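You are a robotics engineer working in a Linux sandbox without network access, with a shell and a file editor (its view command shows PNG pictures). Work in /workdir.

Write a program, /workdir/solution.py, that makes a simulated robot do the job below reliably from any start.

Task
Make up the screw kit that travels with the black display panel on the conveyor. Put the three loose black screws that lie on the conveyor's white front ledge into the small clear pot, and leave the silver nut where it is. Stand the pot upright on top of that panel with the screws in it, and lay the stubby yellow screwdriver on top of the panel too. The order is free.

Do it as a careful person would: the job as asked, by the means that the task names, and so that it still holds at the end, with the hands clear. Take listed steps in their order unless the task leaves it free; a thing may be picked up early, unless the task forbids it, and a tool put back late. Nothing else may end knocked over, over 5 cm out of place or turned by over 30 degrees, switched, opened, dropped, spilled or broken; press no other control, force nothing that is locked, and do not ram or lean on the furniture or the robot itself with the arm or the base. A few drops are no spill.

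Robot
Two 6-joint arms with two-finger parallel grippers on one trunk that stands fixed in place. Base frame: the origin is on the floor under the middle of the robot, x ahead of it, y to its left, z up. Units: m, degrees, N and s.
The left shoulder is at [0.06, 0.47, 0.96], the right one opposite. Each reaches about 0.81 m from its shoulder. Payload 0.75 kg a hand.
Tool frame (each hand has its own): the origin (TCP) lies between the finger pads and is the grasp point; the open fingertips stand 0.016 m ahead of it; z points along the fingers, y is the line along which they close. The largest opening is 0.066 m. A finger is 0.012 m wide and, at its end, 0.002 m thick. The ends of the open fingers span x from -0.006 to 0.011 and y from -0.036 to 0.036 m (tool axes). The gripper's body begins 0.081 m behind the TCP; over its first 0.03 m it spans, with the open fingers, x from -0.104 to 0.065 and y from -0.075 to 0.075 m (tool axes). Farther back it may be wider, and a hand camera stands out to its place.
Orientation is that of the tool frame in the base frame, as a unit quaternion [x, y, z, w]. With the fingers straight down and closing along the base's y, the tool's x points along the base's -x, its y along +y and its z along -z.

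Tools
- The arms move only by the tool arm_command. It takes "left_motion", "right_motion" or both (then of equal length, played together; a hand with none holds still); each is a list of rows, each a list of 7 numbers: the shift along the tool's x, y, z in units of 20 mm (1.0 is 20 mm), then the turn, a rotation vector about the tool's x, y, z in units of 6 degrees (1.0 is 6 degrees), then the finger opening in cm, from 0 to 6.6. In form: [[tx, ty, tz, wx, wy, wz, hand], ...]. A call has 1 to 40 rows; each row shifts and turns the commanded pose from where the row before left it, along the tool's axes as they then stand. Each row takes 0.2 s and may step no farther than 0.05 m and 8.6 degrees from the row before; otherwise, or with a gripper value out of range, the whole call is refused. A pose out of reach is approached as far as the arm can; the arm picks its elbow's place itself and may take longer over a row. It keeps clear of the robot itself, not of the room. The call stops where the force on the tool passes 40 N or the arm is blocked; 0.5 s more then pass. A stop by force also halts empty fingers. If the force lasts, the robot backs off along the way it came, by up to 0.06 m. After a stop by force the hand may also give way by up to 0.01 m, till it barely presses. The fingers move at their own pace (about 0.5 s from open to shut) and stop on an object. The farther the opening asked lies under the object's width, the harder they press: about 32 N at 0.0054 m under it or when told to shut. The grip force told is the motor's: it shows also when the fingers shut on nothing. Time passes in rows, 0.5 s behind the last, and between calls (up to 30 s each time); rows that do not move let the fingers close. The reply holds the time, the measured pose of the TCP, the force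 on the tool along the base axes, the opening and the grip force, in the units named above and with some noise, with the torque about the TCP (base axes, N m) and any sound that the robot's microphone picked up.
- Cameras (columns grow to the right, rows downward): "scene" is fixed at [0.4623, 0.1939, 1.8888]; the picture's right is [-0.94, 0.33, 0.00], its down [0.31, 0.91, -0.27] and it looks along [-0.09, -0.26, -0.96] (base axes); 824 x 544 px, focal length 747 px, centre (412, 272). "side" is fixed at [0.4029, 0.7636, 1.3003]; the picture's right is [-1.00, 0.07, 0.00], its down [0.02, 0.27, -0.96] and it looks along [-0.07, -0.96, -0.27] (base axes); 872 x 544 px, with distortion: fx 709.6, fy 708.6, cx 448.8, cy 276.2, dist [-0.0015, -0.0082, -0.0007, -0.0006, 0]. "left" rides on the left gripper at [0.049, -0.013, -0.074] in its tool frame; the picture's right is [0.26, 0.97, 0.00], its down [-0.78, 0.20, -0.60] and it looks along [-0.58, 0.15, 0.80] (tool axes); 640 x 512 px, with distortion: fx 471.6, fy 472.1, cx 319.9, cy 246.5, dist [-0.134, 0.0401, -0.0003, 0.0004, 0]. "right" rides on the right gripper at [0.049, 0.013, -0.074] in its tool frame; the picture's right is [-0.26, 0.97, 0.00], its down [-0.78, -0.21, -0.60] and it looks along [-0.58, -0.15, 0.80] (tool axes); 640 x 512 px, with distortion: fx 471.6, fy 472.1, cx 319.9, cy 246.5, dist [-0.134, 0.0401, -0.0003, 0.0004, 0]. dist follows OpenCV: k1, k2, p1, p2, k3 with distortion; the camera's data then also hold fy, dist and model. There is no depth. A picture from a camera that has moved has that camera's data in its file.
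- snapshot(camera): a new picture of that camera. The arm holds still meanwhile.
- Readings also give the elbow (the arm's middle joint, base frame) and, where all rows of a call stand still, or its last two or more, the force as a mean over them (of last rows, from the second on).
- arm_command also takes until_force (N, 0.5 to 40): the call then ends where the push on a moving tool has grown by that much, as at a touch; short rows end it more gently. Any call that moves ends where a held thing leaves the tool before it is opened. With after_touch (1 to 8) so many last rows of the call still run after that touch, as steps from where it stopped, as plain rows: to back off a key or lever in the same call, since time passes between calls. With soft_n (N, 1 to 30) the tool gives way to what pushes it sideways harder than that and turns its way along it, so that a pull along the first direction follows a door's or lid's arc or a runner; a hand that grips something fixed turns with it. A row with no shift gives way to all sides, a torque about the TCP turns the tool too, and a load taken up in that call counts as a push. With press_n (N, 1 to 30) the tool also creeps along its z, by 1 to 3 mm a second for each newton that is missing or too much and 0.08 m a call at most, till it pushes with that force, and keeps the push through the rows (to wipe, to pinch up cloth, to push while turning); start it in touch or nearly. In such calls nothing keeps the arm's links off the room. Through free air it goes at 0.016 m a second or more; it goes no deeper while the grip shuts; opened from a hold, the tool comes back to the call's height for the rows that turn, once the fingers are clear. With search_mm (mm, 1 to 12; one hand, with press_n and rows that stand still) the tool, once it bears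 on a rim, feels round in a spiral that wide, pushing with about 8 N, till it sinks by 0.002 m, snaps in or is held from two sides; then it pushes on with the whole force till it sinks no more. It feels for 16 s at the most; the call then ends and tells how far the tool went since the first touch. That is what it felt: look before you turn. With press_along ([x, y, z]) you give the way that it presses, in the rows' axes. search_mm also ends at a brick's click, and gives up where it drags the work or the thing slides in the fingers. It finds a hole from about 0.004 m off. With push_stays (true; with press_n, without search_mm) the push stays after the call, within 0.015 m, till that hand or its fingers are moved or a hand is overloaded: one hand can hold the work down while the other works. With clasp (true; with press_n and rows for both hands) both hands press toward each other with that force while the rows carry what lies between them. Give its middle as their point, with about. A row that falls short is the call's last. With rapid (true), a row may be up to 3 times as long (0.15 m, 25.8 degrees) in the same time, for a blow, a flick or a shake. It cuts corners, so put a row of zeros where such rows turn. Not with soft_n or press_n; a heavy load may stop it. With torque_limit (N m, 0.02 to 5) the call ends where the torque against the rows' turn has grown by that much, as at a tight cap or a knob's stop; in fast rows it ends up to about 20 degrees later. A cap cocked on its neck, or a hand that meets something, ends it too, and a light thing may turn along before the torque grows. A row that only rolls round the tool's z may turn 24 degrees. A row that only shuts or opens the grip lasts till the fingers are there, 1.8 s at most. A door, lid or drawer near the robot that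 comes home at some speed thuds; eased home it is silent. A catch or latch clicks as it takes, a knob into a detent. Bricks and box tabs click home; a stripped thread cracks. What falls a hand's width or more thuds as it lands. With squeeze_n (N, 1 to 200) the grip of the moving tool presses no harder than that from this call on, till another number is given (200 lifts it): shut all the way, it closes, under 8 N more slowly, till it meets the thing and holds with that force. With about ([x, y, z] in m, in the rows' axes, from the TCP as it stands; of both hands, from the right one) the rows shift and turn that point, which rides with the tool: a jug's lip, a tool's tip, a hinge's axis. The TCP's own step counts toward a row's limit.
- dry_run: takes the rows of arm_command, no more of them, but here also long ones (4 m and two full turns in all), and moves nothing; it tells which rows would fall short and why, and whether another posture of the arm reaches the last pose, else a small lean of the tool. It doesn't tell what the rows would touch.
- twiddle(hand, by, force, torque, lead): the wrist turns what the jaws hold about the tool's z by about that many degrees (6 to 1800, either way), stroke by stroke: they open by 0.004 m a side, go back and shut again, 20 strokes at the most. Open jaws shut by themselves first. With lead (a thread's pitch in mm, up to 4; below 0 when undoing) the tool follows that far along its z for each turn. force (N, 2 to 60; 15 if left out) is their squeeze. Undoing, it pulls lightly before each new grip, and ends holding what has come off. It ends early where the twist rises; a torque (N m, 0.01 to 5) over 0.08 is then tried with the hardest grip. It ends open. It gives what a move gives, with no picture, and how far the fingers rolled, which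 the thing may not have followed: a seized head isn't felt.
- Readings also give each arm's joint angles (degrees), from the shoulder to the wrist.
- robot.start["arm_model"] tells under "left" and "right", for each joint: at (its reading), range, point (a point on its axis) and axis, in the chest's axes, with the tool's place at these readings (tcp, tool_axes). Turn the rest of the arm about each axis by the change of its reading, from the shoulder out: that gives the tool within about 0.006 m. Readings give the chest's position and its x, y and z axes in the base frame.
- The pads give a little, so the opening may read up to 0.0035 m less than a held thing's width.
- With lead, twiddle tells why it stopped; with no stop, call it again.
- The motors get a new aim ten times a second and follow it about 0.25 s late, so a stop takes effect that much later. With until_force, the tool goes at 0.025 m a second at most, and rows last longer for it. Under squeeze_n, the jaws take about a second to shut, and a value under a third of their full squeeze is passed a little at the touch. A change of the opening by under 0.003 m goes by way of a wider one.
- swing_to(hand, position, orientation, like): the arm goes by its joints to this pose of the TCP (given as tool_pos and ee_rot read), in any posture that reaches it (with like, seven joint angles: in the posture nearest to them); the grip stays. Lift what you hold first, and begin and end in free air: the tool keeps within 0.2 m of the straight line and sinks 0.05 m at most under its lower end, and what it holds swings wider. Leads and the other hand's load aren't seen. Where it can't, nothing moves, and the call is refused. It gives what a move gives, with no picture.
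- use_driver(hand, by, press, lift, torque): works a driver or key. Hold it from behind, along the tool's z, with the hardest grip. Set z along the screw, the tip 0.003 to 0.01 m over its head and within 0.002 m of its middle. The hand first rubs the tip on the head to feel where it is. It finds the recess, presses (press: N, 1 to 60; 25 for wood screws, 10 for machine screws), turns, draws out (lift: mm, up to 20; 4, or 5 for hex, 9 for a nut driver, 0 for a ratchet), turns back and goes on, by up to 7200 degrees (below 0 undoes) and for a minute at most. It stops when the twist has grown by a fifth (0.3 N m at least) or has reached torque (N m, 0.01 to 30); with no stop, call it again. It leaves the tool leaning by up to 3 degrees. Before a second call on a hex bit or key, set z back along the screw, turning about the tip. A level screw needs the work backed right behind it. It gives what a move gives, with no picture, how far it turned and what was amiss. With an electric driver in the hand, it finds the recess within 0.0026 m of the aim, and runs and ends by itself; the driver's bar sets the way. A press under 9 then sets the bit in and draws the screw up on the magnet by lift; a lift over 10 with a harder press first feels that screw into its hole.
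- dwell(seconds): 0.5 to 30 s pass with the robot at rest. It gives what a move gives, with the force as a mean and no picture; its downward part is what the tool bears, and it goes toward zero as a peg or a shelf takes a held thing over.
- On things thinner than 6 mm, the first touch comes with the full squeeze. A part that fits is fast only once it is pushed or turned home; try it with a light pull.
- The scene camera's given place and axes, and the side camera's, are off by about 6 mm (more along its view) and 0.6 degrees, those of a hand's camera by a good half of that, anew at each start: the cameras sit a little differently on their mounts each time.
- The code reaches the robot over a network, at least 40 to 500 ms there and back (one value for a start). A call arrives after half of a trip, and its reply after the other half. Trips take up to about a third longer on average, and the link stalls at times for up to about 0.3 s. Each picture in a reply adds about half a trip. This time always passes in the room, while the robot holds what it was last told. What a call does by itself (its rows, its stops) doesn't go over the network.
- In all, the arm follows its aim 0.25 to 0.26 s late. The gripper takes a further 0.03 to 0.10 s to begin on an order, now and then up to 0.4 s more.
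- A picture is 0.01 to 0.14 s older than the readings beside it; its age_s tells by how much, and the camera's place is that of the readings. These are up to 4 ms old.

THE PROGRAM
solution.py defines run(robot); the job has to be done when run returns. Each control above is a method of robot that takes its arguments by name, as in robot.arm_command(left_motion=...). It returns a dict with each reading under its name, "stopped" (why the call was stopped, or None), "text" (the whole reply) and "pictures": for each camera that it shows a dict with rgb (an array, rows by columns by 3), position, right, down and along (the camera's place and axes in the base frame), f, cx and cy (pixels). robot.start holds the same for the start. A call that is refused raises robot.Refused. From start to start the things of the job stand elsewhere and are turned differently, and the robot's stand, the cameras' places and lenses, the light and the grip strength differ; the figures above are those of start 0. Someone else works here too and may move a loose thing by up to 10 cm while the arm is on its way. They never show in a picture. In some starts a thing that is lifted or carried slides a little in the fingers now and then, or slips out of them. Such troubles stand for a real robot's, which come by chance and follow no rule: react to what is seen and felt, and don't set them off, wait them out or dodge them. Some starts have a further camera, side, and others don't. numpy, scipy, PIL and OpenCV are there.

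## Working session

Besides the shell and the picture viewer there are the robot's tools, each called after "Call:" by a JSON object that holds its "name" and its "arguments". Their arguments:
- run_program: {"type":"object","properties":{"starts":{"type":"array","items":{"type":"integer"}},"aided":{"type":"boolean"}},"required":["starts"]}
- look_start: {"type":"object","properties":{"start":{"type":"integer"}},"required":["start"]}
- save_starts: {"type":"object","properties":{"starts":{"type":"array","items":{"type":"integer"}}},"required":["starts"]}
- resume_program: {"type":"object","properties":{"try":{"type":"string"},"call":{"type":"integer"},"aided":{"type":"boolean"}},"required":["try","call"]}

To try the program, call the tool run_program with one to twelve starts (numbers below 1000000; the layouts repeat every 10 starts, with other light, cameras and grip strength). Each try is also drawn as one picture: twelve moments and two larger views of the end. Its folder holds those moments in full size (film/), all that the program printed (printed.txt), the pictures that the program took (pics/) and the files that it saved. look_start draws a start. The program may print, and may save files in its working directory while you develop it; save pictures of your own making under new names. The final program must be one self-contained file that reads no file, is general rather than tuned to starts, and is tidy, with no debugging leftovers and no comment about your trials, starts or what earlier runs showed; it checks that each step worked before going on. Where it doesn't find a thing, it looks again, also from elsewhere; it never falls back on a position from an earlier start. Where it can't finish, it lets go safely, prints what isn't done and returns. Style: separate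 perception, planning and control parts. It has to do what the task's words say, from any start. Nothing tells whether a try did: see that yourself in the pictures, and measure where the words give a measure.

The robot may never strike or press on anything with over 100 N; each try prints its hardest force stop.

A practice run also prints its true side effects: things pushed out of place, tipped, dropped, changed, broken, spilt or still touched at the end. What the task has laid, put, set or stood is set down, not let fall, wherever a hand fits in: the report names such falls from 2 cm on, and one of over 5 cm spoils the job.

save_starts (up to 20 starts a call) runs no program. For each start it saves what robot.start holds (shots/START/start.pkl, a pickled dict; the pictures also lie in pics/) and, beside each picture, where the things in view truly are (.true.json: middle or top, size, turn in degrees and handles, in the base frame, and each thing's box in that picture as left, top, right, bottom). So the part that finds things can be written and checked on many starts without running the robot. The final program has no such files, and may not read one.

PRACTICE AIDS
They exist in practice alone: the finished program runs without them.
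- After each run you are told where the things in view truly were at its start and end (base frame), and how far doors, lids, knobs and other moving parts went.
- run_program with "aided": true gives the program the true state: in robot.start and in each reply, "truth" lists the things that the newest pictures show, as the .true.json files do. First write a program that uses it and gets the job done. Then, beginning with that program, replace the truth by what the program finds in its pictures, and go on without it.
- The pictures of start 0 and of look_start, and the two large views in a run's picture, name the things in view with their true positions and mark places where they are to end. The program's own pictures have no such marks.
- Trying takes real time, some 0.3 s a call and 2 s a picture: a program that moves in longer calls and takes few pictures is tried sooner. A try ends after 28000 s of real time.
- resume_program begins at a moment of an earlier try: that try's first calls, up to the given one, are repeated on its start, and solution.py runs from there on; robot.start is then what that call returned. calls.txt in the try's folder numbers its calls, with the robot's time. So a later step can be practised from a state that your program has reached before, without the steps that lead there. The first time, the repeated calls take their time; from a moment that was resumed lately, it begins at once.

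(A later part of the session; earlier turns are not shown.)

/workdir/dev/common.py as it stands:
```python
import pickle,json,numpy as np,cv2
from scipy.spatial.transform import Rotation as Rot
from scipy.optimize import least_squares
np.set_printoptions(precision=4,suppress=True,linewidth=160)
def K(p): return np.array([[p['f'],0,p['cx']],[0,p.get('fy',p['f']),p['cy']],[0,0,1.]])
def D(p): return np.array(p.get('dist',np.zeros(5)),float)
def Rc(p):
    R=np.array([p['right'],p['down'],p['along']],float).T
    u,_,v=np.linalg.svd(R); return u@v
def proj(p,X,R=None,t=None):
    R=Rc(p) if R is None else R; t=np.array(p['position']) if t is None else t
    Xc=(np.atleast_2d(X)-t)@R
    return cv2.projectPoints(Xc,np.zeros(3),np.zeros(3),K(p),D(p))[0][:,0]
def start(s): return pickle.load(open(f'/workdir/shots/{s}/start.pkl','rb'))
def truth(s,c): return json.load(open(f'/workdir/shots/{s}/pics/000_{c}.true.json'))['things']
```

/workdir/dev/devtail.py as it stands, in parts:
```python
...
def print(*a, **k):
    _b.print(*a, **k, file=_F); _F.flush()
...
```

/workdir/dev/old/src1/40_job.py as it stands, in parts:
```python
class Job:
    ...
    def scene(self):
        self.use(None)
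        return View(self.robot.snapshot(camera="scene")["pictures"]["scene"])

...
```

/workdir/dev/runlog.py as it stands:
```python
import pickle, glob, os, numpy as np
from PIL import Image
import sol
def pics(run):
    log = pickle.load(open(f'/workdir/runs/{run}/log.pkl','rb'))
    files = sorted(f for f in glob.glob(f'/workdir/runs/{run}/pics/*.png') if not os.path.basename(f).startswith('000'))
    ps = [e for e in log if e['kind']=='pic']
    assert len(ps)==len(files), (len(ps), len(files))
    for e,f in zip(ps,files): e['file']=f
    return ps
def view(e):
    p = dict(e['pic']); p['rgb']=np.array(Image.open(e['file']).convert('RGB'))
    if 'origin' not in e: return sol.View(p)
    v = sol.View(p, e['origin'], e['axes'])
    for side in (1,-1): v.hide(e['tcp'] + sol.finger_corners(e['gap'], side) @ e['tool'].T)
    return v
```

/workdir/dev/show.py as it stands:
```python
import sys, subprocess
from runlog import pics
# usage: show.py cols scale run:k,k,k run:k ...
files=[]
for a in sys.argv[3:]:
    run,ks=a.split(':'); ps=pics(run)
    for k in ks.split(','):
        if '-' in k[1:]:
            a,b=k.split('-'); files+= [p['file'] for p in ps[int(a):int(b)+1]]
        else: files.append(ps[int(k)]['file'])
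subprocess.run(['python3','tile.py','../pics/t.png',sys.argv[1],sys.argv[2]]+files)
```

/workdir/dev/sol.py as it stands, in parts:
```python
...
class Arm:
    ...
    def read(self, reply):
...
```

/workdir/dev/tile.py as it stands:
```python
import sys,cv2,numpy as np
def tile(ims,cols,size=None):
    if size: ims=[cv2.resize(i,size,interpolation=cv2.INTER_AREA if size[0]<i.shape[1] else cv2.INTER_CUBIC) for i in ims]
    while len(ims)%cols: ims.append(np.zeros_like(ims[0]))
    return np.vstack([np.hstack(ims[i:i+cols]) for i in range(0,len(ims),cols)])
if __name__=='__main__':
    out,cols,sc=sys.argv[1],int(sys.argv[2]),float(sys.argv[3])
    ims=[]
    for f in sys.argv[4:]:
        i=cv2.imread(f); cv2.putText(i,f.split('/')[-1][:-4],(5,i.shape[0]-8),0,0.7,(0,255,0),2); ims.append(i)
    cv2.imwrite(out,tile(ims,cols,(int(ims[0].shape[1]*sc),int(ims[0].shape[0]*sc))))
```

View /workdir/pics/t.png

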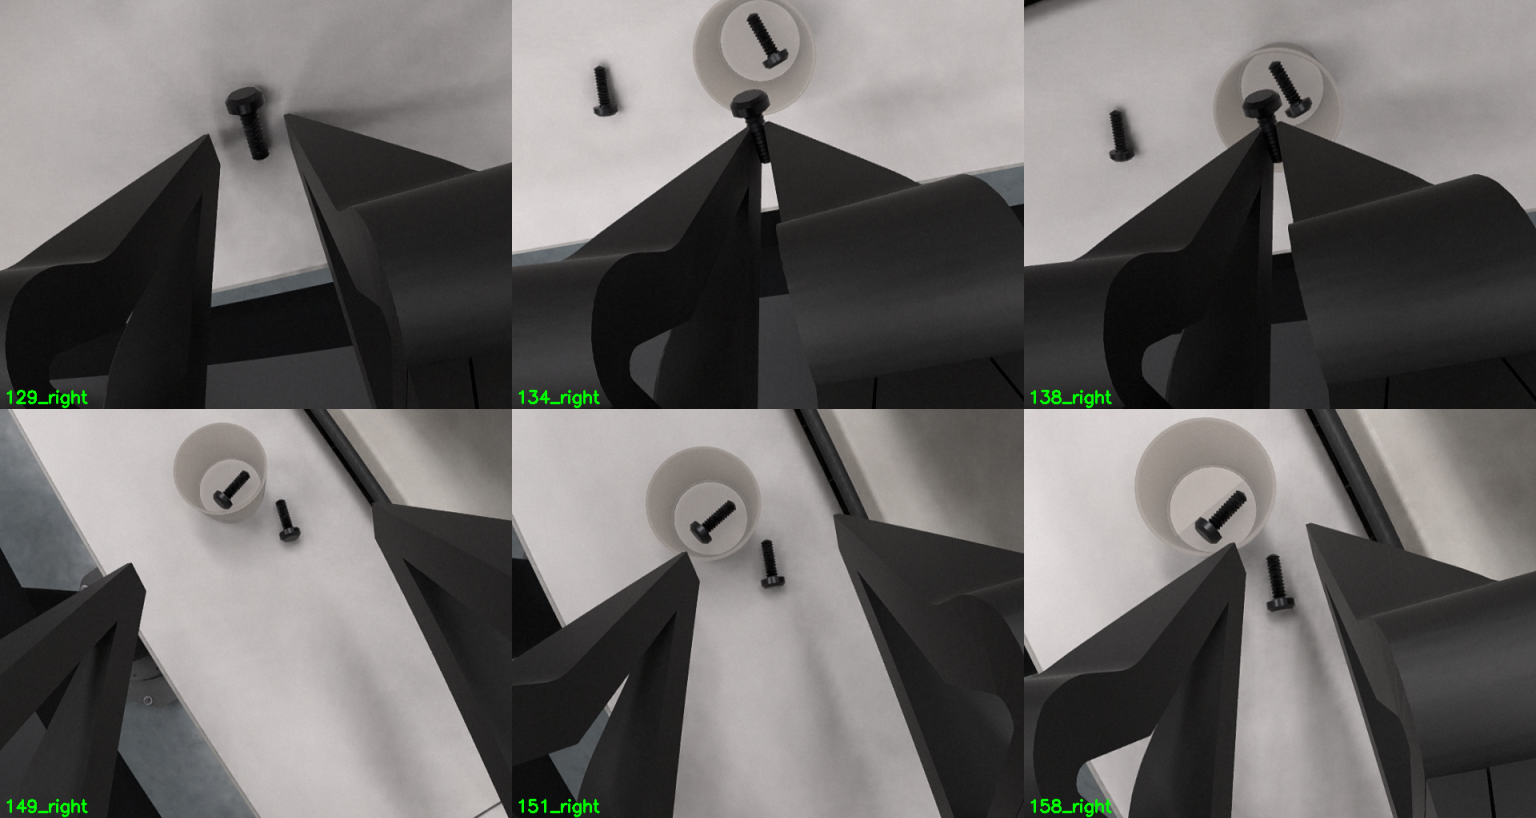

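```bash
cd /workdir; cat > dev/f1.py <<'E'
import re,glob,numpy as np
rows=[]
for f in sorted(glob.glob('/workdir/runs/01[3-9]*/trace.txt')):
    for l in open(f):
        m=re.match(r'~  (\w) t=([\d.]+) to \[(.*?)\] by \[(.*?)\] err \[(.*?)\] F \[(.*?)\] gap ([\d.]+)',l)
        if m:
            g=[np.array(m.group(i).split(),float) for i in (3,4,5,6)]
            rows.append((f.split('/')[-2],m.group(1),float(m.group(2)),*g))
print(len(rows))
Fz=np.array([r[6][2] for r in rows]); ez=np.array([r[5][2] for r in rows])
print(np.percentile(Fz,[50,90,99,99.5,99.9]))
for r in sorted(rows,key=lambda r:-r[6][2])[:25]: print(*r)
print('down moves short')
for r in sorted([r for r in rows if r[4][2]<0],key=lambda r:-r[5][2])[:25]: print(*r)
E
python3 dev/f1.py; grep -l "left the tool" runs/*/printed.txt
```

```text
2395
[-0.6     6.8     9.3    11.218  22.9452]
019_start126 r 207.9 [ 0.3827 -0.1469  0.9289] [-1.7 -1.3 -9.6] [3.4 4.4 9.2] [ 1.6 -2.6 40. ]
019_start126 r 209.2 [ 0.3842 -0.1468  0.9289] [-1.1 -4.5 -9.2] [4.8 4.8 9.4] [-18.8 -14.6  28.7]
019_start126 r 206.7 [ 0.3827 -0.1469  0.9289] [ -2.7  -0.9 -10.3] [1.7 1.3 9.6] [-10.7 -12.8  24.6]
019_start126 r 205.6 [ 0.3827 -0.1469  0.9289] [-1.  -2.7 -9.9] [ 2.7  0.9 10.3] [-4.2 -2.6 20.4]
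019_start126 r 204.4 [ 0.3827 -0.1469  0.9289] [  1.8  -1.2 -33.8] [1.  2.7 9.9] [ 0.4  1.4 16.4]
019_start121 l 180.7 [ 0.3094 -0.0416  0.9357] [  1.1   1.8 -21.4] [ 1.8 -1.5  5.5] [  6.7 -15.9  15.8]
013_start103 l 179.6 [ 0.3029 -0.0687  0.927 ] [ -1.8  -0.9 -20.7] [ 1.1 -2.1  5.1] [  5.5 -13.2  15. ]
013_start107 l 187.7 [ 0.2958 -0.0516  0.9377] [ -0.8   0.9 -21. ] [-0.3  0.  -2. ] [  6.  -12.9  13.4]
019_start101 l 189.6 [ 0.3087 -0.04    0.9357] [  1.3  -0.1 -19.6] [ 2.3 -2.3  3.4] [  5.  -14.3  13. ]
013_start102 l 161.9 [ 0.3214 -0.0239  0.9317] [ -1.7  -0.9 -22.4] [ 0.6 -2.5  5.8] [  4.9 -11.3  12.9]
013_start102 r 232.1 [ 0.3186 -0.0221  0.9316] [  0.9   1.3 -20.3] [-1.5 -0.1 -0. ] [ 2.3  7.1 12.3]
013_start116 l 416.7 [0.3784 0.0263 0.9152] [  0.3   0.4 -37.4] [-1.9  4.1 -1.3] [ 1.   2.6 11.8]
019_start101 r 243.1 [ 0.3199 -0.0485  0.9368] [ -0.8   1.8 -20.5] [-0.9 -1.2 -2.8] [ 4.9  6.1 11.2]
019_start275 l 174.7 [0.3645 0.0142 0.9365] [  1.7  -1.  -19.8] [-0.6  0.1 -3.7] [ 4.6 -7.5 11. ]
019_start299 l 284.2 [ 0.3109 -0.0942  0.9192] [ -1.   -0.7 -35.5] [-0.  -1.4  4.6] [ 3.1 -0.8 10.9]
013_start106 l 209.3 [ 0.3733 -0.0963  0.9267] [  1.7  -0.6 -20.9] [ 2.3 -2.5  6.7] [  4.9 -11.2  10.4]
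013_start101 l 134.2 [ 0.3076 -0.0418  0.933 ] [  1.9  -0.6 -24.7] [ 0.8 -2.7  6.5] [ 2.2 -7.2 10.2]
013_start103 l 4.0 [0.2601 0.4701 1.1   ] [-13.4 371.4 -71.4] [-2.3  1.1 -0.2] [10.2 -1.8  9.9]
019_start123 l 4.0 [0.2599 0.4697 1.1   ] [-12.3 367.8 -71.5] [-0.9  0.7  0.7] [ 8.7 -0.7  9.9]
013_start109 l 4.2 [0.2602 0.4698 1.1   ] [-15.2 376.9 -72.1] [-1.8  0.6 -1.4] [11.  -1.7  9.7]
019_start121 l 4.0 [0.2599 0.47   1.1   ] [  2.2 335.7 -72.3] [-2.2  2.7  0. ] [ 9.7 -0.9  9.7]
013_start102 l 4.0 [0.2598 0.4701 1.1   ] [-35.8 274.4 -72.1] [-1.2  1.9  1.3] [10.2 -1.   9.4]
019_start121 l 53.9 [0.4546 0.1705 1.0449] [ 0.   0.  -9.5] [ 0.6 -0.1 -2.9] [ 19.3 -16.3   9.4]
013_start108 r 9.5 [ 0.26 -0.47  1.1 ] [-40.3   0.6 -58.3] [ 0.1 -0.2  1. ] [10.4 -1.1  9.3]
019_start101 r 9.1 [ 0.26   -0.4699  1.1   ] [-40.6   0.2 -57.9] [-0.7  0.   1. ] [9.9 0.4 9.3]
down moves short
019_start123 l 281.3 [ 0.295  -0.0688  0.9876] [  39.4 -538.8 -115.3] [ 3.5 -3.7 12.7] [-7.9 20.6 -4.5]
019_start126 r 205.6 [ 0.3827 -0.1469  0.9289] [-1.  -2.7 -9.9] [ 2.7  0.9 10.3] [-4.2 -2.6 20.4]
019_start126 r 204.4 [ 0.3827 -0.1469  0.9289] [  1.8  -1.2 -33.8] [1.  2.7 9.9] [ 0.4  1.4 16.4]
019_start126 r 206.7 [ 0.3827 -0.1469  0.9289] [ -2.7  -0.9 -10.3] [1.7 1.3 9.6] [-10.7 -12.8  24.6]
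013_start105 l 124.6 [0.26   0.4699 1.1   ] [-80.2 431.9  -2.9] [-1.5  0.1  9.4] [11.8 -2.3  6.9]
019_start126 r 209.2 [ 0.3842 -0.1468  0.9289] [-1.1 -4.5 -9.2] [4.8 4.8 9.4] [-18.8 -14.6  28.7]
019_start126 r 207.9 [ 0.3827 -0.1469  0.9289] [-1.7 -1.3 -9.6] [3.4 4.4 9.2] [ 1.6 -2.6 40. ]
019_start128 l 185.8 [0.2598 0.47   1.1   ] [-16.4 471.7  -2.3] [-5.1  0.2  9. ] [ 9.8 -1.7  6.9]
013_start106 l 292.1 [ 0.3738 -0.0853  0.9876] [ 120.4 -555.9 -118.5] [ 2.3 -1.9  8.9] [-12.8  26.6  -7.3]
019_start128 l 131.9 [0.2598 0.47   1.1   ] [-15.  466.5  -6.4] [-3.3  3.4  8.8] [10.2 -1.5  6.5]
013_start100 l 430.4 [0.26   0.4699 1.1   ] [-273.3  385.9   -1.4] [-2.3 -0.2  8.6] [ 9.5 -0.7  6.4]
013_start102 l 118.0 [0.2598 0.4701 1.1   ] [-39.3 469.3  -1.5] [-0.5  1.2  8.5] [10.4 -1.7  6.4]
013_start105 l 292.9 [0.26   0.4699 1.1   ] [-269.6  302.7   -2.4] [-1.7 -1.9  8.2] [10.6 -1.5  6.7]
019_start110 l 83.7 [0.2601 0.4698 1.1   ] [-272.9  313.6  -13.6] [-1.3 -0.3  7.9] [10.1  0.5  6.3]
019_start122 l 240.8 [ 0.3392 -0.0249  0.9876] [  82.3 -495.7 -116.2] [-0.9 -2.2  7.8] [-7.2 16.4 -2. ]
019_start275 l 135.1 [0.2599 0.4701 1.1   ] [-79.6 430.7  -1.8] [-1.9  1.   7.6] [10.2 -1.3  6.8]
013_start110 l 519.5 [0.2601 0.4698 1.1   ] [-64.1 406.5  -0.9] [-2.1 -0.2  7.4] [11.7 -1.6  6.1]
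013_start110 l 412.8 [0.3329 0.0204 0.9852] [  81.6 -448.5 -119.6] [ 5.  -4.2  7.3] [-7.3 13.1 -0.7]
019_start120 l 283.1 [ 0.3481 -0.075   0.9852] [  93.6 -543.7 -119.3] [-3.5 -3.5  7.3] [-8.5 18.2 -0.8]
019_start224 l 79.1 [0.26   0.4701 1.1   ] [-253.5  277.    -9.4] [-2.1  0.4  7.3] [10.1 -2.8  5.7]
019_start123 l 302.2 [0.4916 0.0979 1.0682] [180.7  -1.   -4.5] [-2.4 -2.3  7.2] [-18.   17.9 -10.9]
019_start122 l 192.8 [0.3438 0.0494 0.9901] [  86.4 -420.8 -120.5] [-0.2  3.1  7.1] [-10.4  18.5  -5.8]
019_start275 l 83.4 [0.3819 0.0574 0.9901] [ 125.6 -412.7 -114.9] [ 0.3 -0.5  7.1] [-8.4 15.2 -3.6]
013_start100 l 372.1 [0.26   0.4699 1.1   ] [-78.6 448.3  -3.2] [-1.8  2.8  7. ] [11.1 -1.5  6.8]
019_start234 l 341.2 [0.2601 0.4699 1.1   ] [-215.7  358.6  -10.6] [-0.7  2.3  7. ] [ 9.9 -1.6  5.4]
runs/004_start1/printed.txt
runs/009_start27/printed.txt
runs/011_start45/printed.txt
runs/011_start46/printed.txt
runs/011_start51/printed.txt
runs/019_start126/printed.txt
```

```bash
cd /workdir; for x in "019_start121 t=180.7" "013_start103 t=179.6" "013_start102 t=161.9" "013_start107 t=187.7"; do set -- $x; echo == $1; grep -B12 -A5 "$2" runs/$1/trace.txt | grep -v "^> grip\|^> see" | cut -c1-230; done
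```

```text
== 019_start121
~  l t=169.2 to [0.2906 0.0769 0.9664] by [ 0.  0. 48.] err [ 1.2  0.4 -0.3] F [-1.   0.3 -9.4] gap 0.0034
~  l t=171.2 to [ 0.2929 -0.0358  0.9647] by [   1.1 -113.1   -1.4] err [-3.5 -1.9 -1.8] F [-8.2 20.7 -3.5] gap 0.0034
#  pic 29 left
~  l t=173.6 to [ 0.309  -0.0419  0.9557] by [20.7 -2.6 -7.2] err [-1.5  1.4  0.3] F [-9.5 19.6 -4.8] gap 0.0034
~  l t=174.8 to [ 0.309  -0.0419  0.9557] by [ 1.5 -1.4 -0.3] err [ 0.7 -0.2 -1.1] F [-11.2  22.4  -5.5] gap 0.0034
#  pic 30 left
~  l t=176.9 to [ 0.3094 -0.0415  0.9557] by [0.9 2.4 1.1] err [-0.  -0.7 -3.4] F [ 10.7 -24.1   3.4] gap 0.0034
~  l t=178.1 to [ 0.3094 -0.0415  0.9557] by [0.  0.7 3.4] err [ 0.2 -0.3  1.4] F [ 3.2 -7.9 -5.9] gap 0.0034
#  pic 31 left
~  l t=180.7 to [ 0.3094 -0.0416  0.9357] by [  1.1   1.8 -21.4] err [ 1.8 -1.5  5.5] F [  6.7 -15.9  15.8] gap 0.0034
~    set_fingers tcp [ 0.3122 -0.0417  0.9374] F [ 3.4 -9.7  9.9] gap 0.0087
~    set_fingers tcp [ 0.3122 -0.0416  0.9373] F [-3.8  8.6  2.2] gap 0.0087
~  l t=185.0 to [ 0.3122 -0.0416  0.9773] by [ 0.  0. 40.] err [-0.1 -0.1 -1.4] F [-1.3  0.4 -9.6] gap 0.0087
> choose_hand (.) -> (left, ([0.08 att[-15.  27.   0.] [ 0.3068 -0.0426  0.9831]])) 
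~  l t=186.6 to [ 0.3068 -0.0426  0.9831] by [-5.3 -0.9  7.2] err [-0.9 -0.4 -2. ] F [-6.4 24.2 -6.2] gap 0.0657
== 013_start103
> take (screw[0.3043 0.0851 0.9035]@168/f0.9000, None) -> (left, screw[0.3084 0.0825 0.9024]@168/f0.8989, [0.12 att[348.   0.   0.] [0.3036 0.0839 0.9147]], [1.37 att[330.  20.  -8.] [ 0.3137 -0.0663  0.9321]]) 
~  l t=170.5 to [0.3036 0.0839 0.9627] by [ 0.  0. 48.] err [-0.2 -0.5 -5. ] F [-0.6  2.7 -9.5] gap 0.0036
~  l t=172.7 to [ 0.2957 -0.0542  0.964 ] by [  -7.7 -137.6    6.3] err [-1.1  1.  -1.9] F [-8.3 20.9 -3. ] gap 0.0036
#  pic 26 left
~  l t=175.0 to [ 0.3051 -0.0686  0.953 ] by [  9.1 -15.5  -9.2] err [ 0.2 -0.1 -0. ] F [-11.1  24.3  -5. ] gap 0.0036
#  pic 27 left
~  l t=177.0 to [ 0.303  -0.0682  0.947 ] by [-3.8  0.6 -6.4] err [0.4 0.2 0.2] F [ 10.7 -22.6   2.8] gap 0.0036
#  pic 28 left
~  l t=179.6 to [ 0.3029 -0.0687  0.927 ] by [ -1.8  -0.9 -20.7] err [ 1.1 -2.1  5.1] F [  5.5 -13.2  15. ] gap 0.0036
~    set_fingers tcp [ 0.3046 -0.0718  0.9334] F [ 5.  -9.8  3.4] gap 0.0095
~    set_fingers tcp [ 0.3042 -0.0707  0.9336] F [-4.3  9.8 -2.2] gap 0.0053
~  l t=185.1 to [ 0.3042 -0.0707  0.9736] by [ 0.  0. 40.] err [-0.8 -1.4 -3.5] F [-1.3  3.3 -9.3] gap 0.0053
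> choose_hand (.) -> (left, ([0.16 att[-30.  27.   0.] [ 0.3005 -0.0664  0.9831]])) 
~  l t=186.5 to [ 0.3005 -0.0664  0.9831] by [-2.9  5.7 13. ] err [-0.8  0.7 -1.5] F [  9.6 -26.4   3.2] gap 0.0658
== 013_start102
~    set_fingers tcp [0.2961 0.132  0.9155] F [ 1.9  0.8 15.2] gap 0.0035
> take (screw[0.307  0.1184 0.9035]@168/f0.9000, None) -> (left, screw[0.3015 0.1286 0.9029]@165/f0.8994, [0.10 att[344.   6.   0.] [0.2961 0.132  0.9155]], [0.67 att[330.  16.   0.] [ 0.3295 -0.0256  0.9365]]) 
~  l t=153.3 to [0.2961 0.132  0.9635] by [ 0.  0. 48.] err [-0.9 -0.9  1.1] F [-1.7  1.  -9.6] gap 0.0035
~  l t=155.5 to [ 0.3114 -0.0152  0.9647] by [  16.2 -146.3    0.1] err [-0.3  0.5 -1.7] F [-9.8 22.  -5.1] gap 0.0035
#  pic 26 left
~  l t=158.1 to [ 0.3228 -0.025   0.9557] by [ 11.2 -11.6  -8.1] err [-0.9 -1.3 -1.1] F [-11.5  24.   -5.1] gap 0.0035
~  l t=159.3 to [ 0.3228 -0.025   0.9557] by [0.9 1.3 1.1] err [-0.2  0.6 -2.1] F [  8.8 -19.    2.5] gap 0.0035
#  pic 27 left
~  l t=161.9 to [ 0.3214 -0.0239  0.9317] by [ -1.7  -0.9 -22.4] err [ 0.6 -2.5  5.8] F [  4.9 -11.3  12.9] gap 0.0035
~    set_fingers tcp [ 0.3211 -0.0254  0.9341] F [-1.7  4.6  4.2] gap 0.009
~    set_fingers tcp [ 0.3211 -0.0254  0.934 ] F [-2.6  5.2  4. ] gap 0.0093
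~  l t=165.8 to [ 0.3211 -0.0254  0.974 ] by [ 0.  0. 40.] err [ 0.  -0.3 -5.1] F [-1.8  4.5 -9.6] gap 0.0061
> choose_hand (.) -> (left, ([0.06 att[ 0. 27.  0.] [ 0.317  -0.0268  0.9831]])) 
~  l t=167.8 to [ 0.317  -0.0268  0.9831] by [-4.1 -1.1 14.2] err [-0.8  0.2 -3.6] F [-7.8 25.6 -6.8] gap 0.0659
== 013_start107
#  pic 25 left
~    set_fingers tcp [0.2972 0.0774 0.9171] F [-0.9  0.5  8.3] gap 0.0038
> take (screw[0.3014 0.0751 0.9035]@167/f0.9000, None) -> (left, screw[0.3031 0.0777 0.9044]@169/f0.9009, [0.12 att[350.   0.   0.] [0.2972 0.0774 0.9171]], [0.84 att[330.  16.  -4.] [ 0.3029 -0.0505  0.9379]]) 
~  l t=180.2 to [0.2972 0.0774 0.9651] by [ 0.  0. 48.] err [ 0.7  0.1 -6. ] F [-0.7 -0.1 -9.4] gap 0.0036
~  l t=182.3 to [ 0.2852 -0.0394  0.9647] by [ -12.7 -116.9    5.6] err [0.1 1.1 1.5] F [-7.6 19.8 -3.4] gap 0.0036
#  pic 26 left
~  l t=184.8 to [ 0.2962 -0.0515  0.9591] by [ 11.6 -12.5  -6.9] err [ 1.2 -0.5 -0.4] F [-10.   22.4  -4.5] gap 0.0036
#  pic 27 left
~  l t=187.7 to [ 0.2958 -0.0516  0.9377] by [ -0.8   0.9 -21. ] err [-0.3  0.  -2. ] F [  6.  -12.9  13.4] gap 0.0036
~    set_fingers tcp [ 0.2962 -0.0524  0.9359] F [ 1.9 -5.7  8.3] gap 0.0059
~    set_fingers tcp [ 0.2961 -0.0524  0.936 ] F [ 2.9 -8.2 10.1] gap 0.0059
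~  l t=192.7 to [ 0.2961 -0.0524  0.976 ] by [ 0.  0. 40.] err [ 0.7  0.  -1.1] F [-0.2 -1.1 -8.3] gap 0.004
> choose_hand (.) -> (left, ([0.08 att[-15.  27.   0.] [ 0.2927 -0.0521  0.9831]])) 
~  l t=194.5 to [ 0.2927 -0.0521  0.9831] by [-4.1  0.3  8.2] err [-0.5 -0.8  3.3] F [-5.9 23.5 -5.6] gap 0.0661
```

```bash
cd /workdir/dev; python3 show.py 4 0.7 019_start121:28,30,31,32 013_start103:26,27,28,29 013_start102:25,26,27,28; grep -A1 "pic 2[89] \|pic 3[012] " ../runs/019_start121/trace.txt | cut -c1-200;  grep -A1 "pic 2[5-9] " ../runs/013_start10[23]/trace.txt | grep see| cut -c1-200
```

```text
#  pic 28 left
> see (left) -> screw[0.2977 0.0771 0.9064]@169/f0.9029 
--
#  pic 29 left
> see (left) -> pot[ 0.3154 -0.0453  0.93  ]@0/f0.9000 
--
#  pic 30 left
> see (left) -> pot[ 0.3158 -0.0448  0.93  ]@0/f0.9000 
--
#  pic 31 left
> see (left) -> pot[ 0.3157 -0.045   0.93  ]@0/f0.9000 
--
#  pic 32 left
> count_screws (job n=2 A=164) -> None 
../runs/013_start102/trace.txt-> see (left) -> screw[0.3015 0.1286 0.9029]@165/f0.8994 
../runs/013_start102/trace.txt-> see (left) -> pot[ 0.3277 -0.0279  0.93  ]@0/f0.9000 
../runs/013_start102/trace.txt-> see (left) -> pot[ 0.3263 -0.0268  0.926 ]@0/f0.9000 
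../runs/013_start103/trace.txt-> see (left) -> screw[0.3084 0.0825 0.9024]@168/f0.8989 
../runs/013_start103/trace.txt-> see (left) -> pot[ 0.3107 -0.0709  0.928 ]@0/f0.9000 
../runs/013_start103/trace.txt-> see (left) -> pot[ 0.3086 -0.0705  0.922 ]@0/f0.9000 
../runs/013_start103/trace.txt-> see (left) -> pot[ 0.3085 -0.071   0.922 ]@0/f0.9000 
```

View /workdir/pics/t.png

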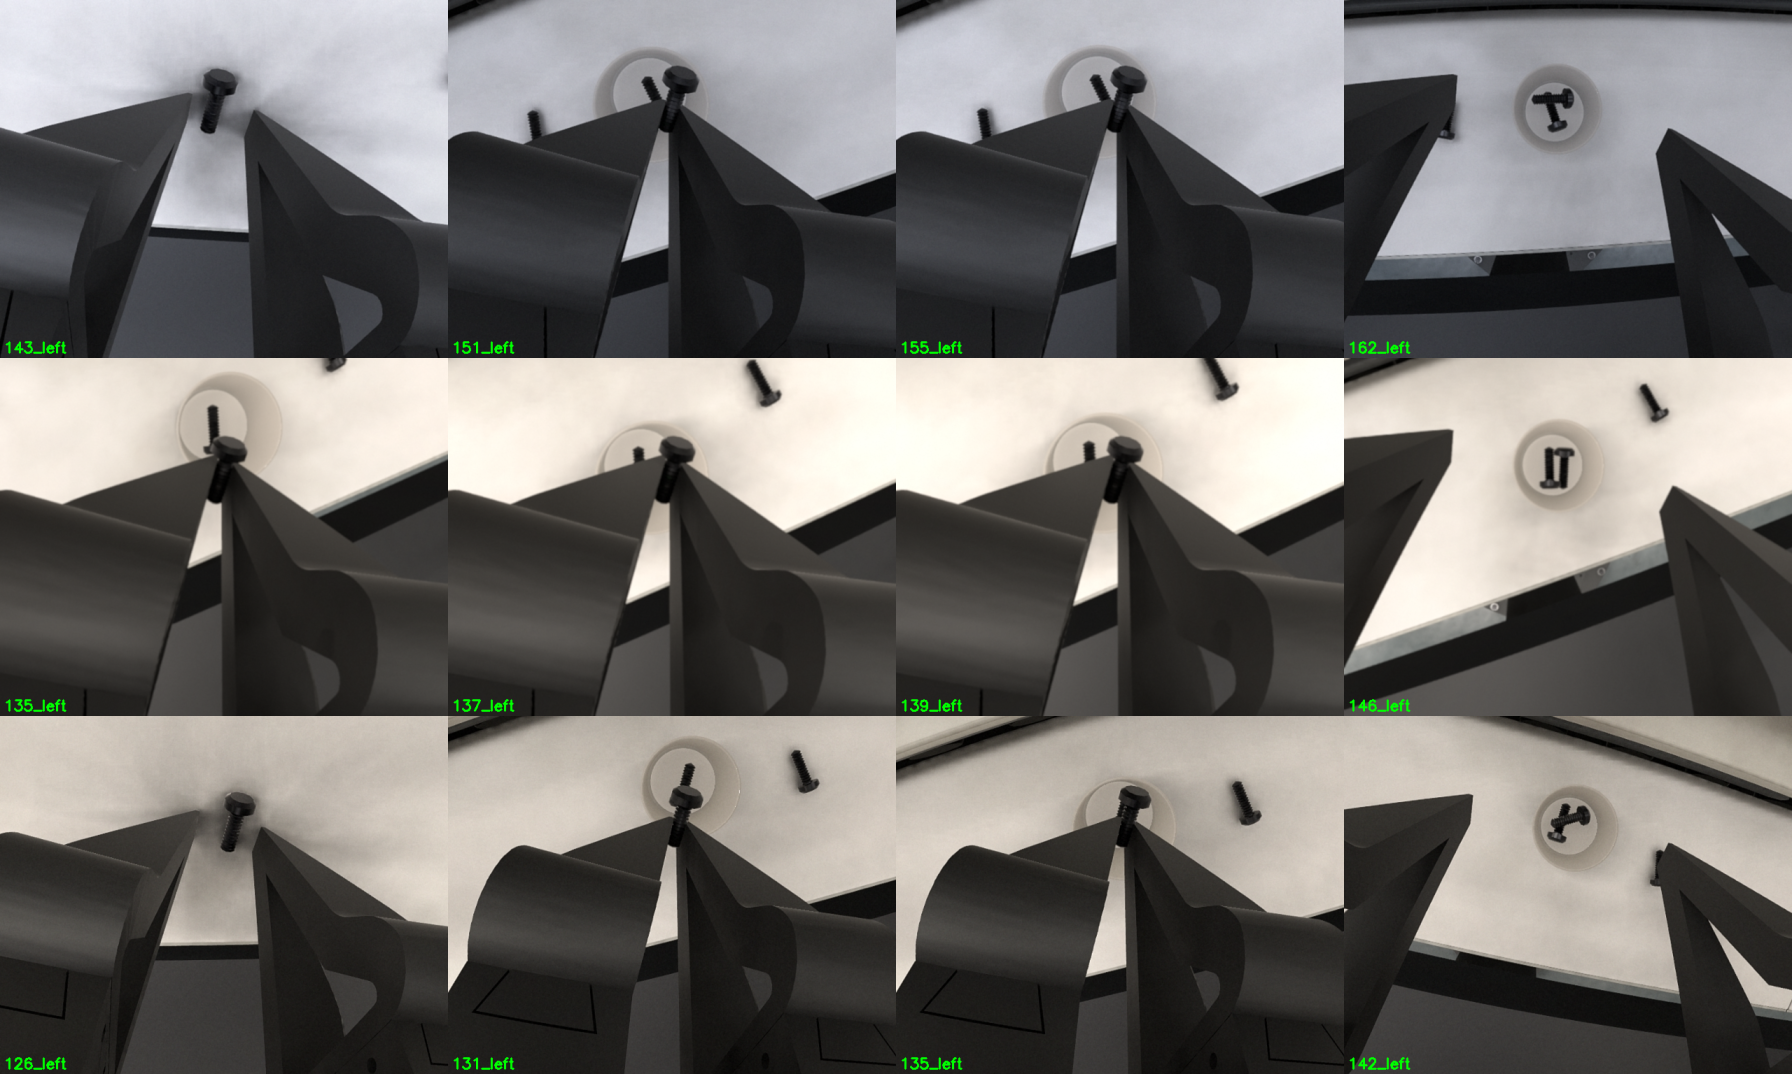

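```bash
cd /workdir; for r in 009_start27 011_start45 011_start46 011_start51; do echo == $r; grep -B5 -A9 "^Setback.*left the tool" runs/$r/trace.txt | grep -v "^> grip\|^> see\|^#  pic\|choose_hand\|TEXT" | cut -c1-330; done
```

```text
== 009_start27
~  l t=190.9 to [ 0.2799 -0.0464  0.9647] by [ -15.3 -124.4   -2. ] err [ 0.5 -0.3 -2.3] F [-7.5 21.8 -4.5] gap 0.0036
~  l t=193.8 to [ 0.2962 -0.0568  0.9584] by [ 17.1 -11.   -4. ] err [-1.2  1.5 -0.2] F [-9.4 22.9 -5.2] gap 0.0036
Setback: the left arm was stopped in row 3 (left hand): the held thing left the tool; the commanded pose is now the measured one
~  l t=197.9 to [ 0.2792 -0.0193  1.1   ] by [-16.9  37.7 143.1] err [-1.9  3.3 16.3] F [ -8.5  25.3 -15.5] gap 0.0
~  l t=202.4 to [0.2599 0.4699 1.1   ] by [-17.4 485.9 -16.3] err [-3.7  3.2  6.5] F [ 9.6 -1.3  6.4] gap 0.0658
> map_scene () -> None (screwdriver[0.4966 0.1511 1.0375]@-2/f1.0210, pot[ 0.3078 -0.059   0.9285]@0/f0.9000, screw[ 0.3209 -0.1334  0.9035]@13/f0.9000)
~  r t=212.0 to [ 0.331  -0.1222  0.9906] by [  73.3  346.1 -115.3] err [-0.6 -2.9 -0.1] F [ -9.  -13.9  -3.8] gap 0.0655
> look_closer (right, screw[ 0.3209 -0.1334  0.9035]@13/f0.9000, att[13.  6. -4.]) -> screw[ 0.325  -0.129   0.9035]@15/f0.9000 (pot[ 0.3076 -0.0567  0.929 ]@0/f0.9000, screw[ 0.325  -0.129   0.9035]@15/f0.9000, screwdriver[0.5007 0.1554 1.0375]@-2/f1.0210)
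~  r t=215.4 to [ 0.3233 -0.1295  0.9622] by [ -8.3  -3.3 -28.9] err [-0.4 -0.7 -8.9] F [ 9.7 13.6  0.8] gap 0.0394
== 011_start45
> take (screwdriver[0.3741 0.2267 0.9165]@-151/f0.9000, patch[0.554  0.1961 1.021 ]) -> (left, screwdriver[0.3837 0.2367 0.9165]@-160/f0.9000, [0.75 att[21. 30.  0.] [0.3793 0.2368 0.919 ]], [2.42 att[351.  30.   0.] [0.55   0.1968 1.04  ]]) 
~  l t=70.6 to [0.3793 0.2368 0.967 ] by [ 0.  0. 48.] err [-0.5  0.6 -6. ] F [  1.1  -1.4 -11.3] gap 0.0336
~  l t=72.3 to [0.358  0.1968 0.967 ] by [-20.8 -40.6   6. ] err [-1.2 -0.1 -2.7] F [-6.3 11.8 -3.9] gap 0.0336
Setback: the left arm was stopped in row 6 (left hand): the held thing left the tool; the commanded pose is now the measured one
~  l t=76.7 to [0.3541 0.2001 1.1   ] by [-4.3  3.9 28.7] err [1.3 0.8 8.5] F [ 0.7  0.  -9.3] gap 0.0
~  l t=79.9 to [0.2601 0.4699 1.1   ] by [-95.3 269.   -8.5] err [-1.6  1.6  2.8] F [10.3 -1.3  5.7] gap 0.0658
> map_scene () -> None (screwdriver[0.3874 0.2103 0.9165]@-66/f0.9000, pot[ 0.3564 -0.0042  0.9298]@0/f0.9000, screw[0.3469 0.1206 0.9035]@168/f0.9000, screw[ 0.3647 -0.0861  0.9035]@11/f0.9000, screw[0.3646 0.0478 0.9035]@-15/f0.9000)
~  l t=88.4 to [0.3595 0.1909 0.9854] by [ 101.2 -280.6 -117.3] err [-1.6  1.3 -2.2] F [-8.9 16.  -3.7] gap 0.0658
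Setback: the screwdriver is not seen where it was
~  l t=91.6 to [0.3395 0.2075 1.1   ] by [-17.4  16.3 117.2] err [ 2.8 -4.3 -9.4] F [ 1.3  0.9 -8.8] gap 0.0658
== 011_start46
~    set_fingers tcp [0.3491 0.0287 0.9164] F [-5.6 -8.4  2.9] gap 0.0032
> take (screw[0.3533 0.0329 0.9035]@165/f0.9000, None) -> (right, screw[0.3552 0.0278 0.902 ]@169/f0.8985, [1.96 att[347.   6.   8.] [0.3491 0.0287 0.9164]], [0.27 att[0. 8. 0.] [ 0.3704 -0.1122  0.9306]]) 
~  r t=194.3 to [0.3491 0.0287 0.9644] by [ 0.  0. 48.] err [-0.5  0.4 -7.1] F [-11.4 -18.3  -8.2] gap 0.0032
Setback: the right arm was stopped in row 5 (right hand): the held thing left the tool; the commanded pose is now the measured one
~  r t=197.9 to [ 0.3498 -0.0151  1.0032] by [ 0.  0. 50.] err [0.1 3.5 0.1] F [ -6.5 -10.  -10.1] gap 0.0
~  r t=199.9 to [ 0.3359 -0.0338  1.1   ] by [-14.  -22.2  96.7] err [-1.2  0.9 -1.8] F [ -3.9  -7.7 -11.7] gap 0.0
~  r t=203.3 to [ 0.26   -0.4701  1.1   ] by [ -74.7 -437.2    1.8] err [-3.  -0.3  1.7] F [10.8  1.7  6. ] gap 0.066
> map_scene () -> None (screwdriver[0.5574 0.0972 1.0375]@161/f1.0210, pot[ 0.3718 -0.1077  0.9257]@0/f0.9000, screw[0.3617 0.0095 0.9035]@160/f0.9000, screw[ 0.3701 -0.1759  0.9035]@16/f0.9000)
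~  r t=211.1 to [ 0.3801 -0.1721  0.9901] by [ 123.2  298.6 -111.5] err [-1.8 -6.8  9.1] F [-11.  -11.6  -3.5] gap 0.066
~  r t=212.5 to [ 0.3801 -0.1721  0.9901] by [ 1.8  6.8 -9.1] err [ 0.2 -0.3 -0.4] F [ -9.9 -11.3  -4.5] gap 0.066
--
~  r t=316.4 to [ 0.3675 -0.1101  0.9545] by [ 1.3 -2.3  0.4] err [-0.1 -0.4 -0.4] F [ 3.1  7.  -2.4] gap 0.0036
Setback: the right arm was stopped in row 6 (right hand): the held thing left the tool; the commanded pose is now the measured one
~  r t=321.4 to [ 0.3684 -0.1103  0.985 ] by [ 0.  0. 50.] err [ 0.5  0.9 10.6] F [-0.6 -1.9 -9.6] gap 0.0
~  r t=323.4 to [ 0.3528 -0.1282  1.1   ] by [-16.1 -18.8 104.4] err [-1.4 -1.9  2.3] F [-0.6 -2.1 -9.6] gap 0.0
~  r t=326.9 to [ 0.26   -0.4701  1.1   ] by [ -91.4 -340.    -2.3] err [-1.3 -1.8  1.9] F [11.4  1.1  7. ] gap 0.0658
> map_scene () -> None (screwdriver[0.5574 0.0973 1.0375]@161/f1.0210, pot[ 0.372  -0.1067  0.9269]@0/f0.9000)
~  r t=334.1 to [ 0.3524 -0.3978  1.0971] by [94.1 74.2 -4.3] err [-0.2  0.5  1.3] F [2.3 1.  8.2] gap 0.0658
~  r t=335.4 to [ 0.3524 -0.3978  1.0971] by [ 0.2 -0.5 -1.3] err [-1.3  7.9 -1.4] F [3.4 2.6 5.6] gap 0.0658
~  r t=336.8 to [ 0.3524 -0.3978  1.0971] by [ 1.3 -7.9  1.4] err [ 1.9 -2.2 -1.6] F [7.4 5.5 8.1] gap 0.0658
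== 011_start51
~    set_fingers tcp [0.3132 0.0073 0.9189] F [-2.6  3.9  2.1] gap 0.0033
> take (screw[0.3242 0.0264 0.9035]@-13/f0.9000, None) -> (left, screw[0.3168 0.0075 0.9062]@-9/f0.9027, [0.31 att[-10.   6.   0.] [0.3132 0.0073 0.9189]], [0.90 att[330.  16.  -4.] [ 0.3082 -0.0467  0.9441]]) 
~  l t=233.1 to [0.3132 0.0073 0.9669] by [ 0.  0. 48.] err [ 1.3 -0.8 -5.4] F [-4.7  9.7 -8.6] gap 0.0033
Setback: the left arm was stopped in row 6 (left hand): the held thing left the tool; the commanded pose is now the measured one
~  l t=237.0 to [0.2788 0.0092 1.1   ] by [-15.9  33.6 135.8] err [4.2 0.7 3.8] F [ -1.5   5.  -10.6] gap 0.0
~  l t=241.2 to [0.26   0.4699 1.1   ] by [-23.  460.   -3.8] err [-2.8  2.1  3.5] F [10.7 -0.6  6.4] gap 0.0659
> map_scene () -> None (screwdriver[0.5131 0.2118 1.0375]@-5/f1.0210, pot[ 0.321  -0.0304  0.9328]@0/f0.9000, screw[0.2779 0.014  0.9035]@-2/f0.9000)
~  r t=249.7 to [0.2879 0.0074 0.9906] by [  31.   475.1 -114.3] err [ 1.  -3.8 -8.2] F [-10.  -23.8  -8.3] gap 0.0655
> look_closer (right, screw[0.2779 0.014  0.9035]@-2/f0.9000, att[-2.  6.  4.]) -> screw[ 0.2762 -0.0106  0.9035]@-5/f0.9000 (pot[ 0.3125 -0.0565  0.9269]@0/f0.9000, screw[ 0.2762 -0.0106  0.9035]@-5/f0.9000, screwdriver[0.5114 0.1872 1.0375]@-5/f1.0210)
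~  r t=252.6 to [ 0.2759 -0.0106  0.9622] by [-12.  -12.5 -20.6] err [  0.1   1.2 -12.5] F [10.4 22.3  4.8] gap 0.0396
```

```bash
cd /workdir; cat > dev/f2.py <<'E'
import re,glob,numpy as np
for f in sorted(glob.glob('/workdir/runs/01[3-9]*/trace.txt')):
    out=[]
    for l in open(f):
        m=re.match(r'> take \(screw.*?-> \((\w+), screw\[(.*?)\]@(-?\d+)/f([\d.]+), \[\S+ att\[(.*?)\]',l)
        if m:
            p=np.array(m.group(2).split(),float); a=np.array(m.group(5).split(),float)
            out.append(f"{m.group(1)[0]} y{p[1]:+.2f} ({a[0]:.0f},{a[1]:.0f},{a[2]:.0f}) {float(m.group(4))*1000-900:+.1f}")
    print(f.split('/')[-2][9:],' | '.join(sorted(out)))
E
python3 dev/f2.py
```

```text
100 r y+0.03 (346,12,8) -4.0 | r y-0.04 (-16,12,0) -2.8 | r y-0.18 (9,12,0) -1.6
101 l y+0.08 (348,0,0) +2.8 | r y+0.00 (-19,12,4) +1.0 | r y-0.13 (8,6,-4) +0.4
102 l y+0.05 (-13,12,0) -0.4 | l y+0.13 (344,6,0) -0.6 | r y-0.08 (9,12,0) +0.3
103 l y+0.08 (348,0,0) -1.1 | r y+0.01 (-14,6,4) +0.2 | r y-0.12 (12,12,0) +1.1
104 l y+0.02 (-13,12,-4) -1.3 | l y+0.09 (345,6,0) -0.7 | r y-0.14 (15,12,0) -1.3
105 l y+0.06 (-14,12,0) -0.5 | l y+0.13 (343,6,0) -0.9 | r y-0.07 (14,12,0) +2.3
106 l y+0.04 (347,6,0) -1.1 | r y-0.05 (-13,12,0) -1.2 | r y-0.18 (12,12,0) -1.5
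107 l y+0.08 (350,0,0) +0.9 | r y+0.01 (-11,12,4) -1.3 | r y-0.13 (15,12,0) -0.5
108 l y+0.06 (-13,12,0) -0.6 | l y+0.13 (346,6,0) +0.1 | r y-0.08 (12,12,0) -0.5
109 r y+0.03 (345,6,4) -1.0 | r y-0.05 (-15,6,4) -0.9 | r y-0.18 (10,6,0) -1.0
110 r y+0.03 (345,12,8) -4.1 | r y-0.04 (-16,12,0) -2.8 | r y-0.18 (10,12,0) -1.6
116 r y+0.03 (347,6,8) -1.3 | r y-0.05 (-13,12,0) -0.9 | r y-0.18 (11,12,0) -1.4
101 l y+0.08 (348,0,0) +2.9 | r y+0.00 (-19,12,4) +1.0 | r y-0.13 (8,6,-4) +0.6
110 r y+0.03 (345,12,8) -4.0 | r y-0.04 (-17,6,4) -2.8 | r y-0.18 (9,6,-4) -1.9
120 r y+0.03 (345,6,8) -4.2 | r y-0.04 (-16,12,0) -2.7 | r y-0.18 (10,12,0) -1.7
121 l y+0.08 (349,0,0) +2.9 | r y+0.00 (-18,12,4) +0.9 | r y-0.13 (8,12,0) +0.3
122 l y+0.05 (-13,12,0) -0.2 | l y+0.13 (346,6,0) -0.5 | r y-0.08 (9,12,0) +0.3
123 l y+0.08 (349,0,0) -1.1 | r y+0.01 (-13,6,4) +0.3 | r y-0.12 (11,6,0) +0.3
126 r y+0.03 (347,6,8) -1.3 | r y-0.18 (11,6,0) -0.9
128 l y+0.06 (-13,6,4) -0.3 | l y+0.13 (346,6,0) +0.3 | r y-0.08 (13,6,-4) -0.8
224 l y+0.02 (-14,6,-4) -0.6 | l y+0.09 (345,6,0) -0.7 | r y-0.14 (16,12,0) -1.5
234 l y+0.02 (-14,12,-4) -1.3 | l y+0.09 (345,6,0) -0.7 | r y-0.14 (17,12,0) -1.3
275 l y+0.06 (-15,12,0) -0.7 | l y+0.13 (344,6,0) -0.8 | r y-0.07 (13,12,0) +2.9
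299 r y+0.03 (345,6,4) -0.9 | r y-0.05 (-15,6,4) -0.8 | r y-0.18 (9,6,-4) -0.9
```

```bash
cd /workdir/dev; cat d4.py; cat sub.py; cat droptail.py; python3 - <<'E'
import json,glob
for s in range(10):
    f=glob.glob(f'/workdir/shots/{s}/pics/*scene.true.json')[0]
    t=json.load(open(f))
    t=t if isinstance(t,list) else t.get('things',t)
    print(s,[(x['name'][:9],[round(v,3) for v in (x.get('middle') or x.get('top'))[:2]]) for x in t if any(k in x['name'] for k in ('nut','pot','screw'))])
E
```

```text
from a9 import *
import sol
np.set_printoptions(precision=3,suppress=True,linewidth=200)
rng=np.random.default_rng(int(sys.argv[1]))
for s in map(int,sys.argv[2:]):
  for k in range(8):
    L=layout_of(s); t0=time.time(); o=[]
    e=np.r_[rng.uniform(-0.005,0.028),rng.uniform(-0.03,0.03),0]
    c=L.conveyor; L=Layout(Conveyor(*[replace(p,centre=p.centre+e) for p in (c.ledge,c.panel,c.screen)]),[replace(t,point=t.point+e) for t in L.things if t.kind!=SCREW])
    d=L.the(DRIVER); d.angle+=rng.uniform(-.4,.4)
    for t in L.every(DRIVER)+L.every(POT):
        h,p=best(L,t,place_for(L.conveyor,t.kind))
        o.append(f'{h} {f(p[0])} {f(p[1])}')
        if np.isfinite(p[1].cost):
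            th=carried(t,*p)
            o[-1]+=f' {((th.point-L.conveyor.screen.centre)[:2]*1e3).round()} {th.angle/DEG%360:.0f}'
            th.point=th.point+np.r_[rng.normal(0,0.008,2),0]; th.angle+=rng.normal(0,0.1)
            L.take_over([th])
    print(s,(e[:2]*1e3).round(),' | '.join(o),round(time.time()-t0,1),flush=True)
def sub(p,a,b):
    s=open(p).read(); assert s.count(a)==1,(p,a,s.count(a)); open(p,'w').write(s.replace(a,b))
H,P,Q,C,J='src/00_head.py','src/10_perception.py','src/20_planning.py','src/30_control.py','src/40_job.py'

# ---- practice only: let go of things on the way, to try the recovery
_pending = {}
_carry = Handler.carry
_state = dict(drop=False)
def _c(s, tcp, attitude):
    if not _pending:
        rng = _state['rng'] = np.random.default_rng(int(abs(np.sum(s.arm.robot.start['pictures']['scene']['rgb'], dtype=np.int64))))
        _pending.update({k: int(rng.integers(1, 2 if k == SCREW else 4)) for k in KINDS})
    if np.linalg.norm(tcp - s.arm.tcp) > 0.052 and _pending.get(s.load, 0) and len(s.way_back) > _pending[s.load]:
        _pending[s.load] = 0; _state['drop'] = True
    _carry(s, tcp, attitude)
Handler.carry = _c
_send2 = Arm.send
def _s2(s, rows, **k):
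    if _state['drop']:
        _state['drop'] = False
        n = int(_state['rng'].integers(1, len(rows) - 1))
        rows = rows[:n + 3]
        for r in rows[n:]: r[6] = s.gap * 100 + 0.5
        _send2(s, rows); s.set_fingers(0); s.anchor()
        raise Setback(f'TEST DROP at {s.tcp}')
    _send2(s, rows, **k)
Arm.send = _s2Traceback (most recent call last):
  File "<stdin>", line 6, in <module>
TypeError: 'NoneType' object is not subscriptable
```

```bash
cd /workdir/dev; cat a9.py | head -40; python3 - <<'E'
import json,glob
f=glob.glob(f'/workdir/shots/0/pics/*scene.true.json')[0]
print(open(f).read()[:1800].replace('\n','').replace('  ',''))
E
```

```text
from common import *
from sol import *
import time,sys
def layout_of(s):
    T={}
    for c in ('scene','left','right','side'):
        try:
            for t in truth(s,c): T.setdefault(t['name'],{})[tuple(t['centre'])]=t
        except FileNotFoundError: pass
    pan=at_height(np.array(list(T['display panel'])[0]),PANEL_Z)
    c=Conveyor(Patch(np.array([pan[0]-0.197,0,0.9]),0.065,0.5),Patch(pan,PANEL_WIDTH/2,PANEL_LENGTH/2),Patch(pan+[0,0.098,0],SCREEN_WIDTH/2,SCREEN_LENGTH/2))
    d=list(T['stubby screwdriver'].values())[0]
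    S=[Thing(SCREW,np.array(p),0.9,a*DEG) for p,a in zip(sorted(T['black screw'],key=lambda p:p[1]),(14,-12,167))]
    return Layout(c,S+[Thing(POT,np.array(list(T['small pot'])[0])+[0,0,.015],0.9),Thing(DRIVER,np.array(d['handles'][0]),0.9,d['yaw']*DEG)])
SH={'l':np.array([.06,.47,.96]),'r':np.array([.06,-.47,.96])}
def f(c): return f'{c.cost:.1f}'+(str((c.attitude.angles/DEG).round().astype(int).tolist()).replace(' ','') if np.isfinite(c.cost) else '')
def best(L,t,patch): return min(((h,Planner(SH[h],L).move(t,patch)) for h in SH),key=lambda x:total_cost(x[1]))
if __name__=='__main__':
  for s in range(10):
    L=layout_of(s); t0=time.time(); o=[]
    for t in L.every(DRIVER)+L.every(SCREW)+L.every(POT):
        h,p=best(L,t,None if t.kind==SCREW else place_for(L.conveyor,t.kind))
        o.append(f'{h} {f(p[0])} {f(p[1])}')
        if t.kind!=SCREW:
            w=Planner(SH[h],L).way(t,p[0],p[1].tcp+0.028*UP)
            o[-1]+=f' {((p[1].tcp-L.conveyor.screen.centre)[:2]*1e3).round()} via {w[1][0][:2].round(3)} {w[1][1].yaw/DEG%360:.0f}'
            L.take_over([carried(t,*p)])
    print(s,' | '.join(o),round(time.time()-t0,1))
{"time_s": 0.0, "things": [{"name": "black screw", "centre": [0.373, -0.178, 0.903], "size": [0.01, 0.009, 0.02], "yaw": -90.0, "tilt": 97, "foot_top_z": [0.896, 0.911], "box": [379, 188, 392, 199]}, {"name": "small pot", "centre": [0.349, -0.094, 0.915], "size": [0.038, 0.037, 0.03], "yaw": -158.0, "tilt": 0, "foot_top_z": [0.9, 0.93], "box": [407, 223, 435, 254]}, {"name": "black screw", "centre": [0.373, -0.042, 0.903], "size": [0.01, 0.009, 0.02], "yaw": -90.0, "tilt": 97, "foot_top_z": [0.896, 0.911], "box": [410, 277, 425, 285]}, {"name": "black screw", "centre": [0.353, 0.032, 0.903], "size": [0.01, 0.009, 0.02], "yaw": -90.0, "tilt":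 97, "foot_top_z": [0.896, 0.911], "box": [441, 325, 456, 332]}, {"name": "display panel", "centre": [0.562, -0.031, 1.011], "size": [0.452, 0.206, 0.078], "yaw": -90.0, "tilt": 0, "foot_top_z": [0.972, 1.05], "box": [161, 144, 404, 526]}, {"name": "stubby screwdriver", "centre": [0.357, 0.163, 0.916], "size": [0.095, 0.036, 0.033], "yaw": -149.0, "tilt": 0, "foot_top_z": [0.9, 0.933], "handles": [[0.379, 0.177, 0.916]], "box": [451, 394, 504, 457]}, {"name": "front panel screw", "centre": [0.492, -0.076, 1.022], "moves": "turns", "axis": [0.0, 0.0, -1.0], "pivot": [0.492, -0.076, 1.016], "now": 1440.0, "shut_open": [0.0, 1440.0], "box": [311, 260, 318, 267]}, {"name": "steel nut", "centre": [0.363, 0.27, 0.903], "size": [0.015, 0.013, 0.006], "yaw": -90.0, "tilt": 0, "foot_top_z": [0.9, 0.906], "box": [500, 500, 512, 512]}, {"name": "conveyor roller", "centre": [0.441, 0.105, 0.881], "moves": "turns", "axis": [1.0, 0.0, 0.0], "pivot": [0.441, 0.105, 0.881], "now": 0.0, "shut_open": [0.0, 360.0]}, {"name": "conveyor roller", "centre": [0.441, 0.054, 0.881], "moves": "turns", "axis": [1.0, 0.0, 0.0], "pivot": [0.441, 0.054, 0.881], "n
```

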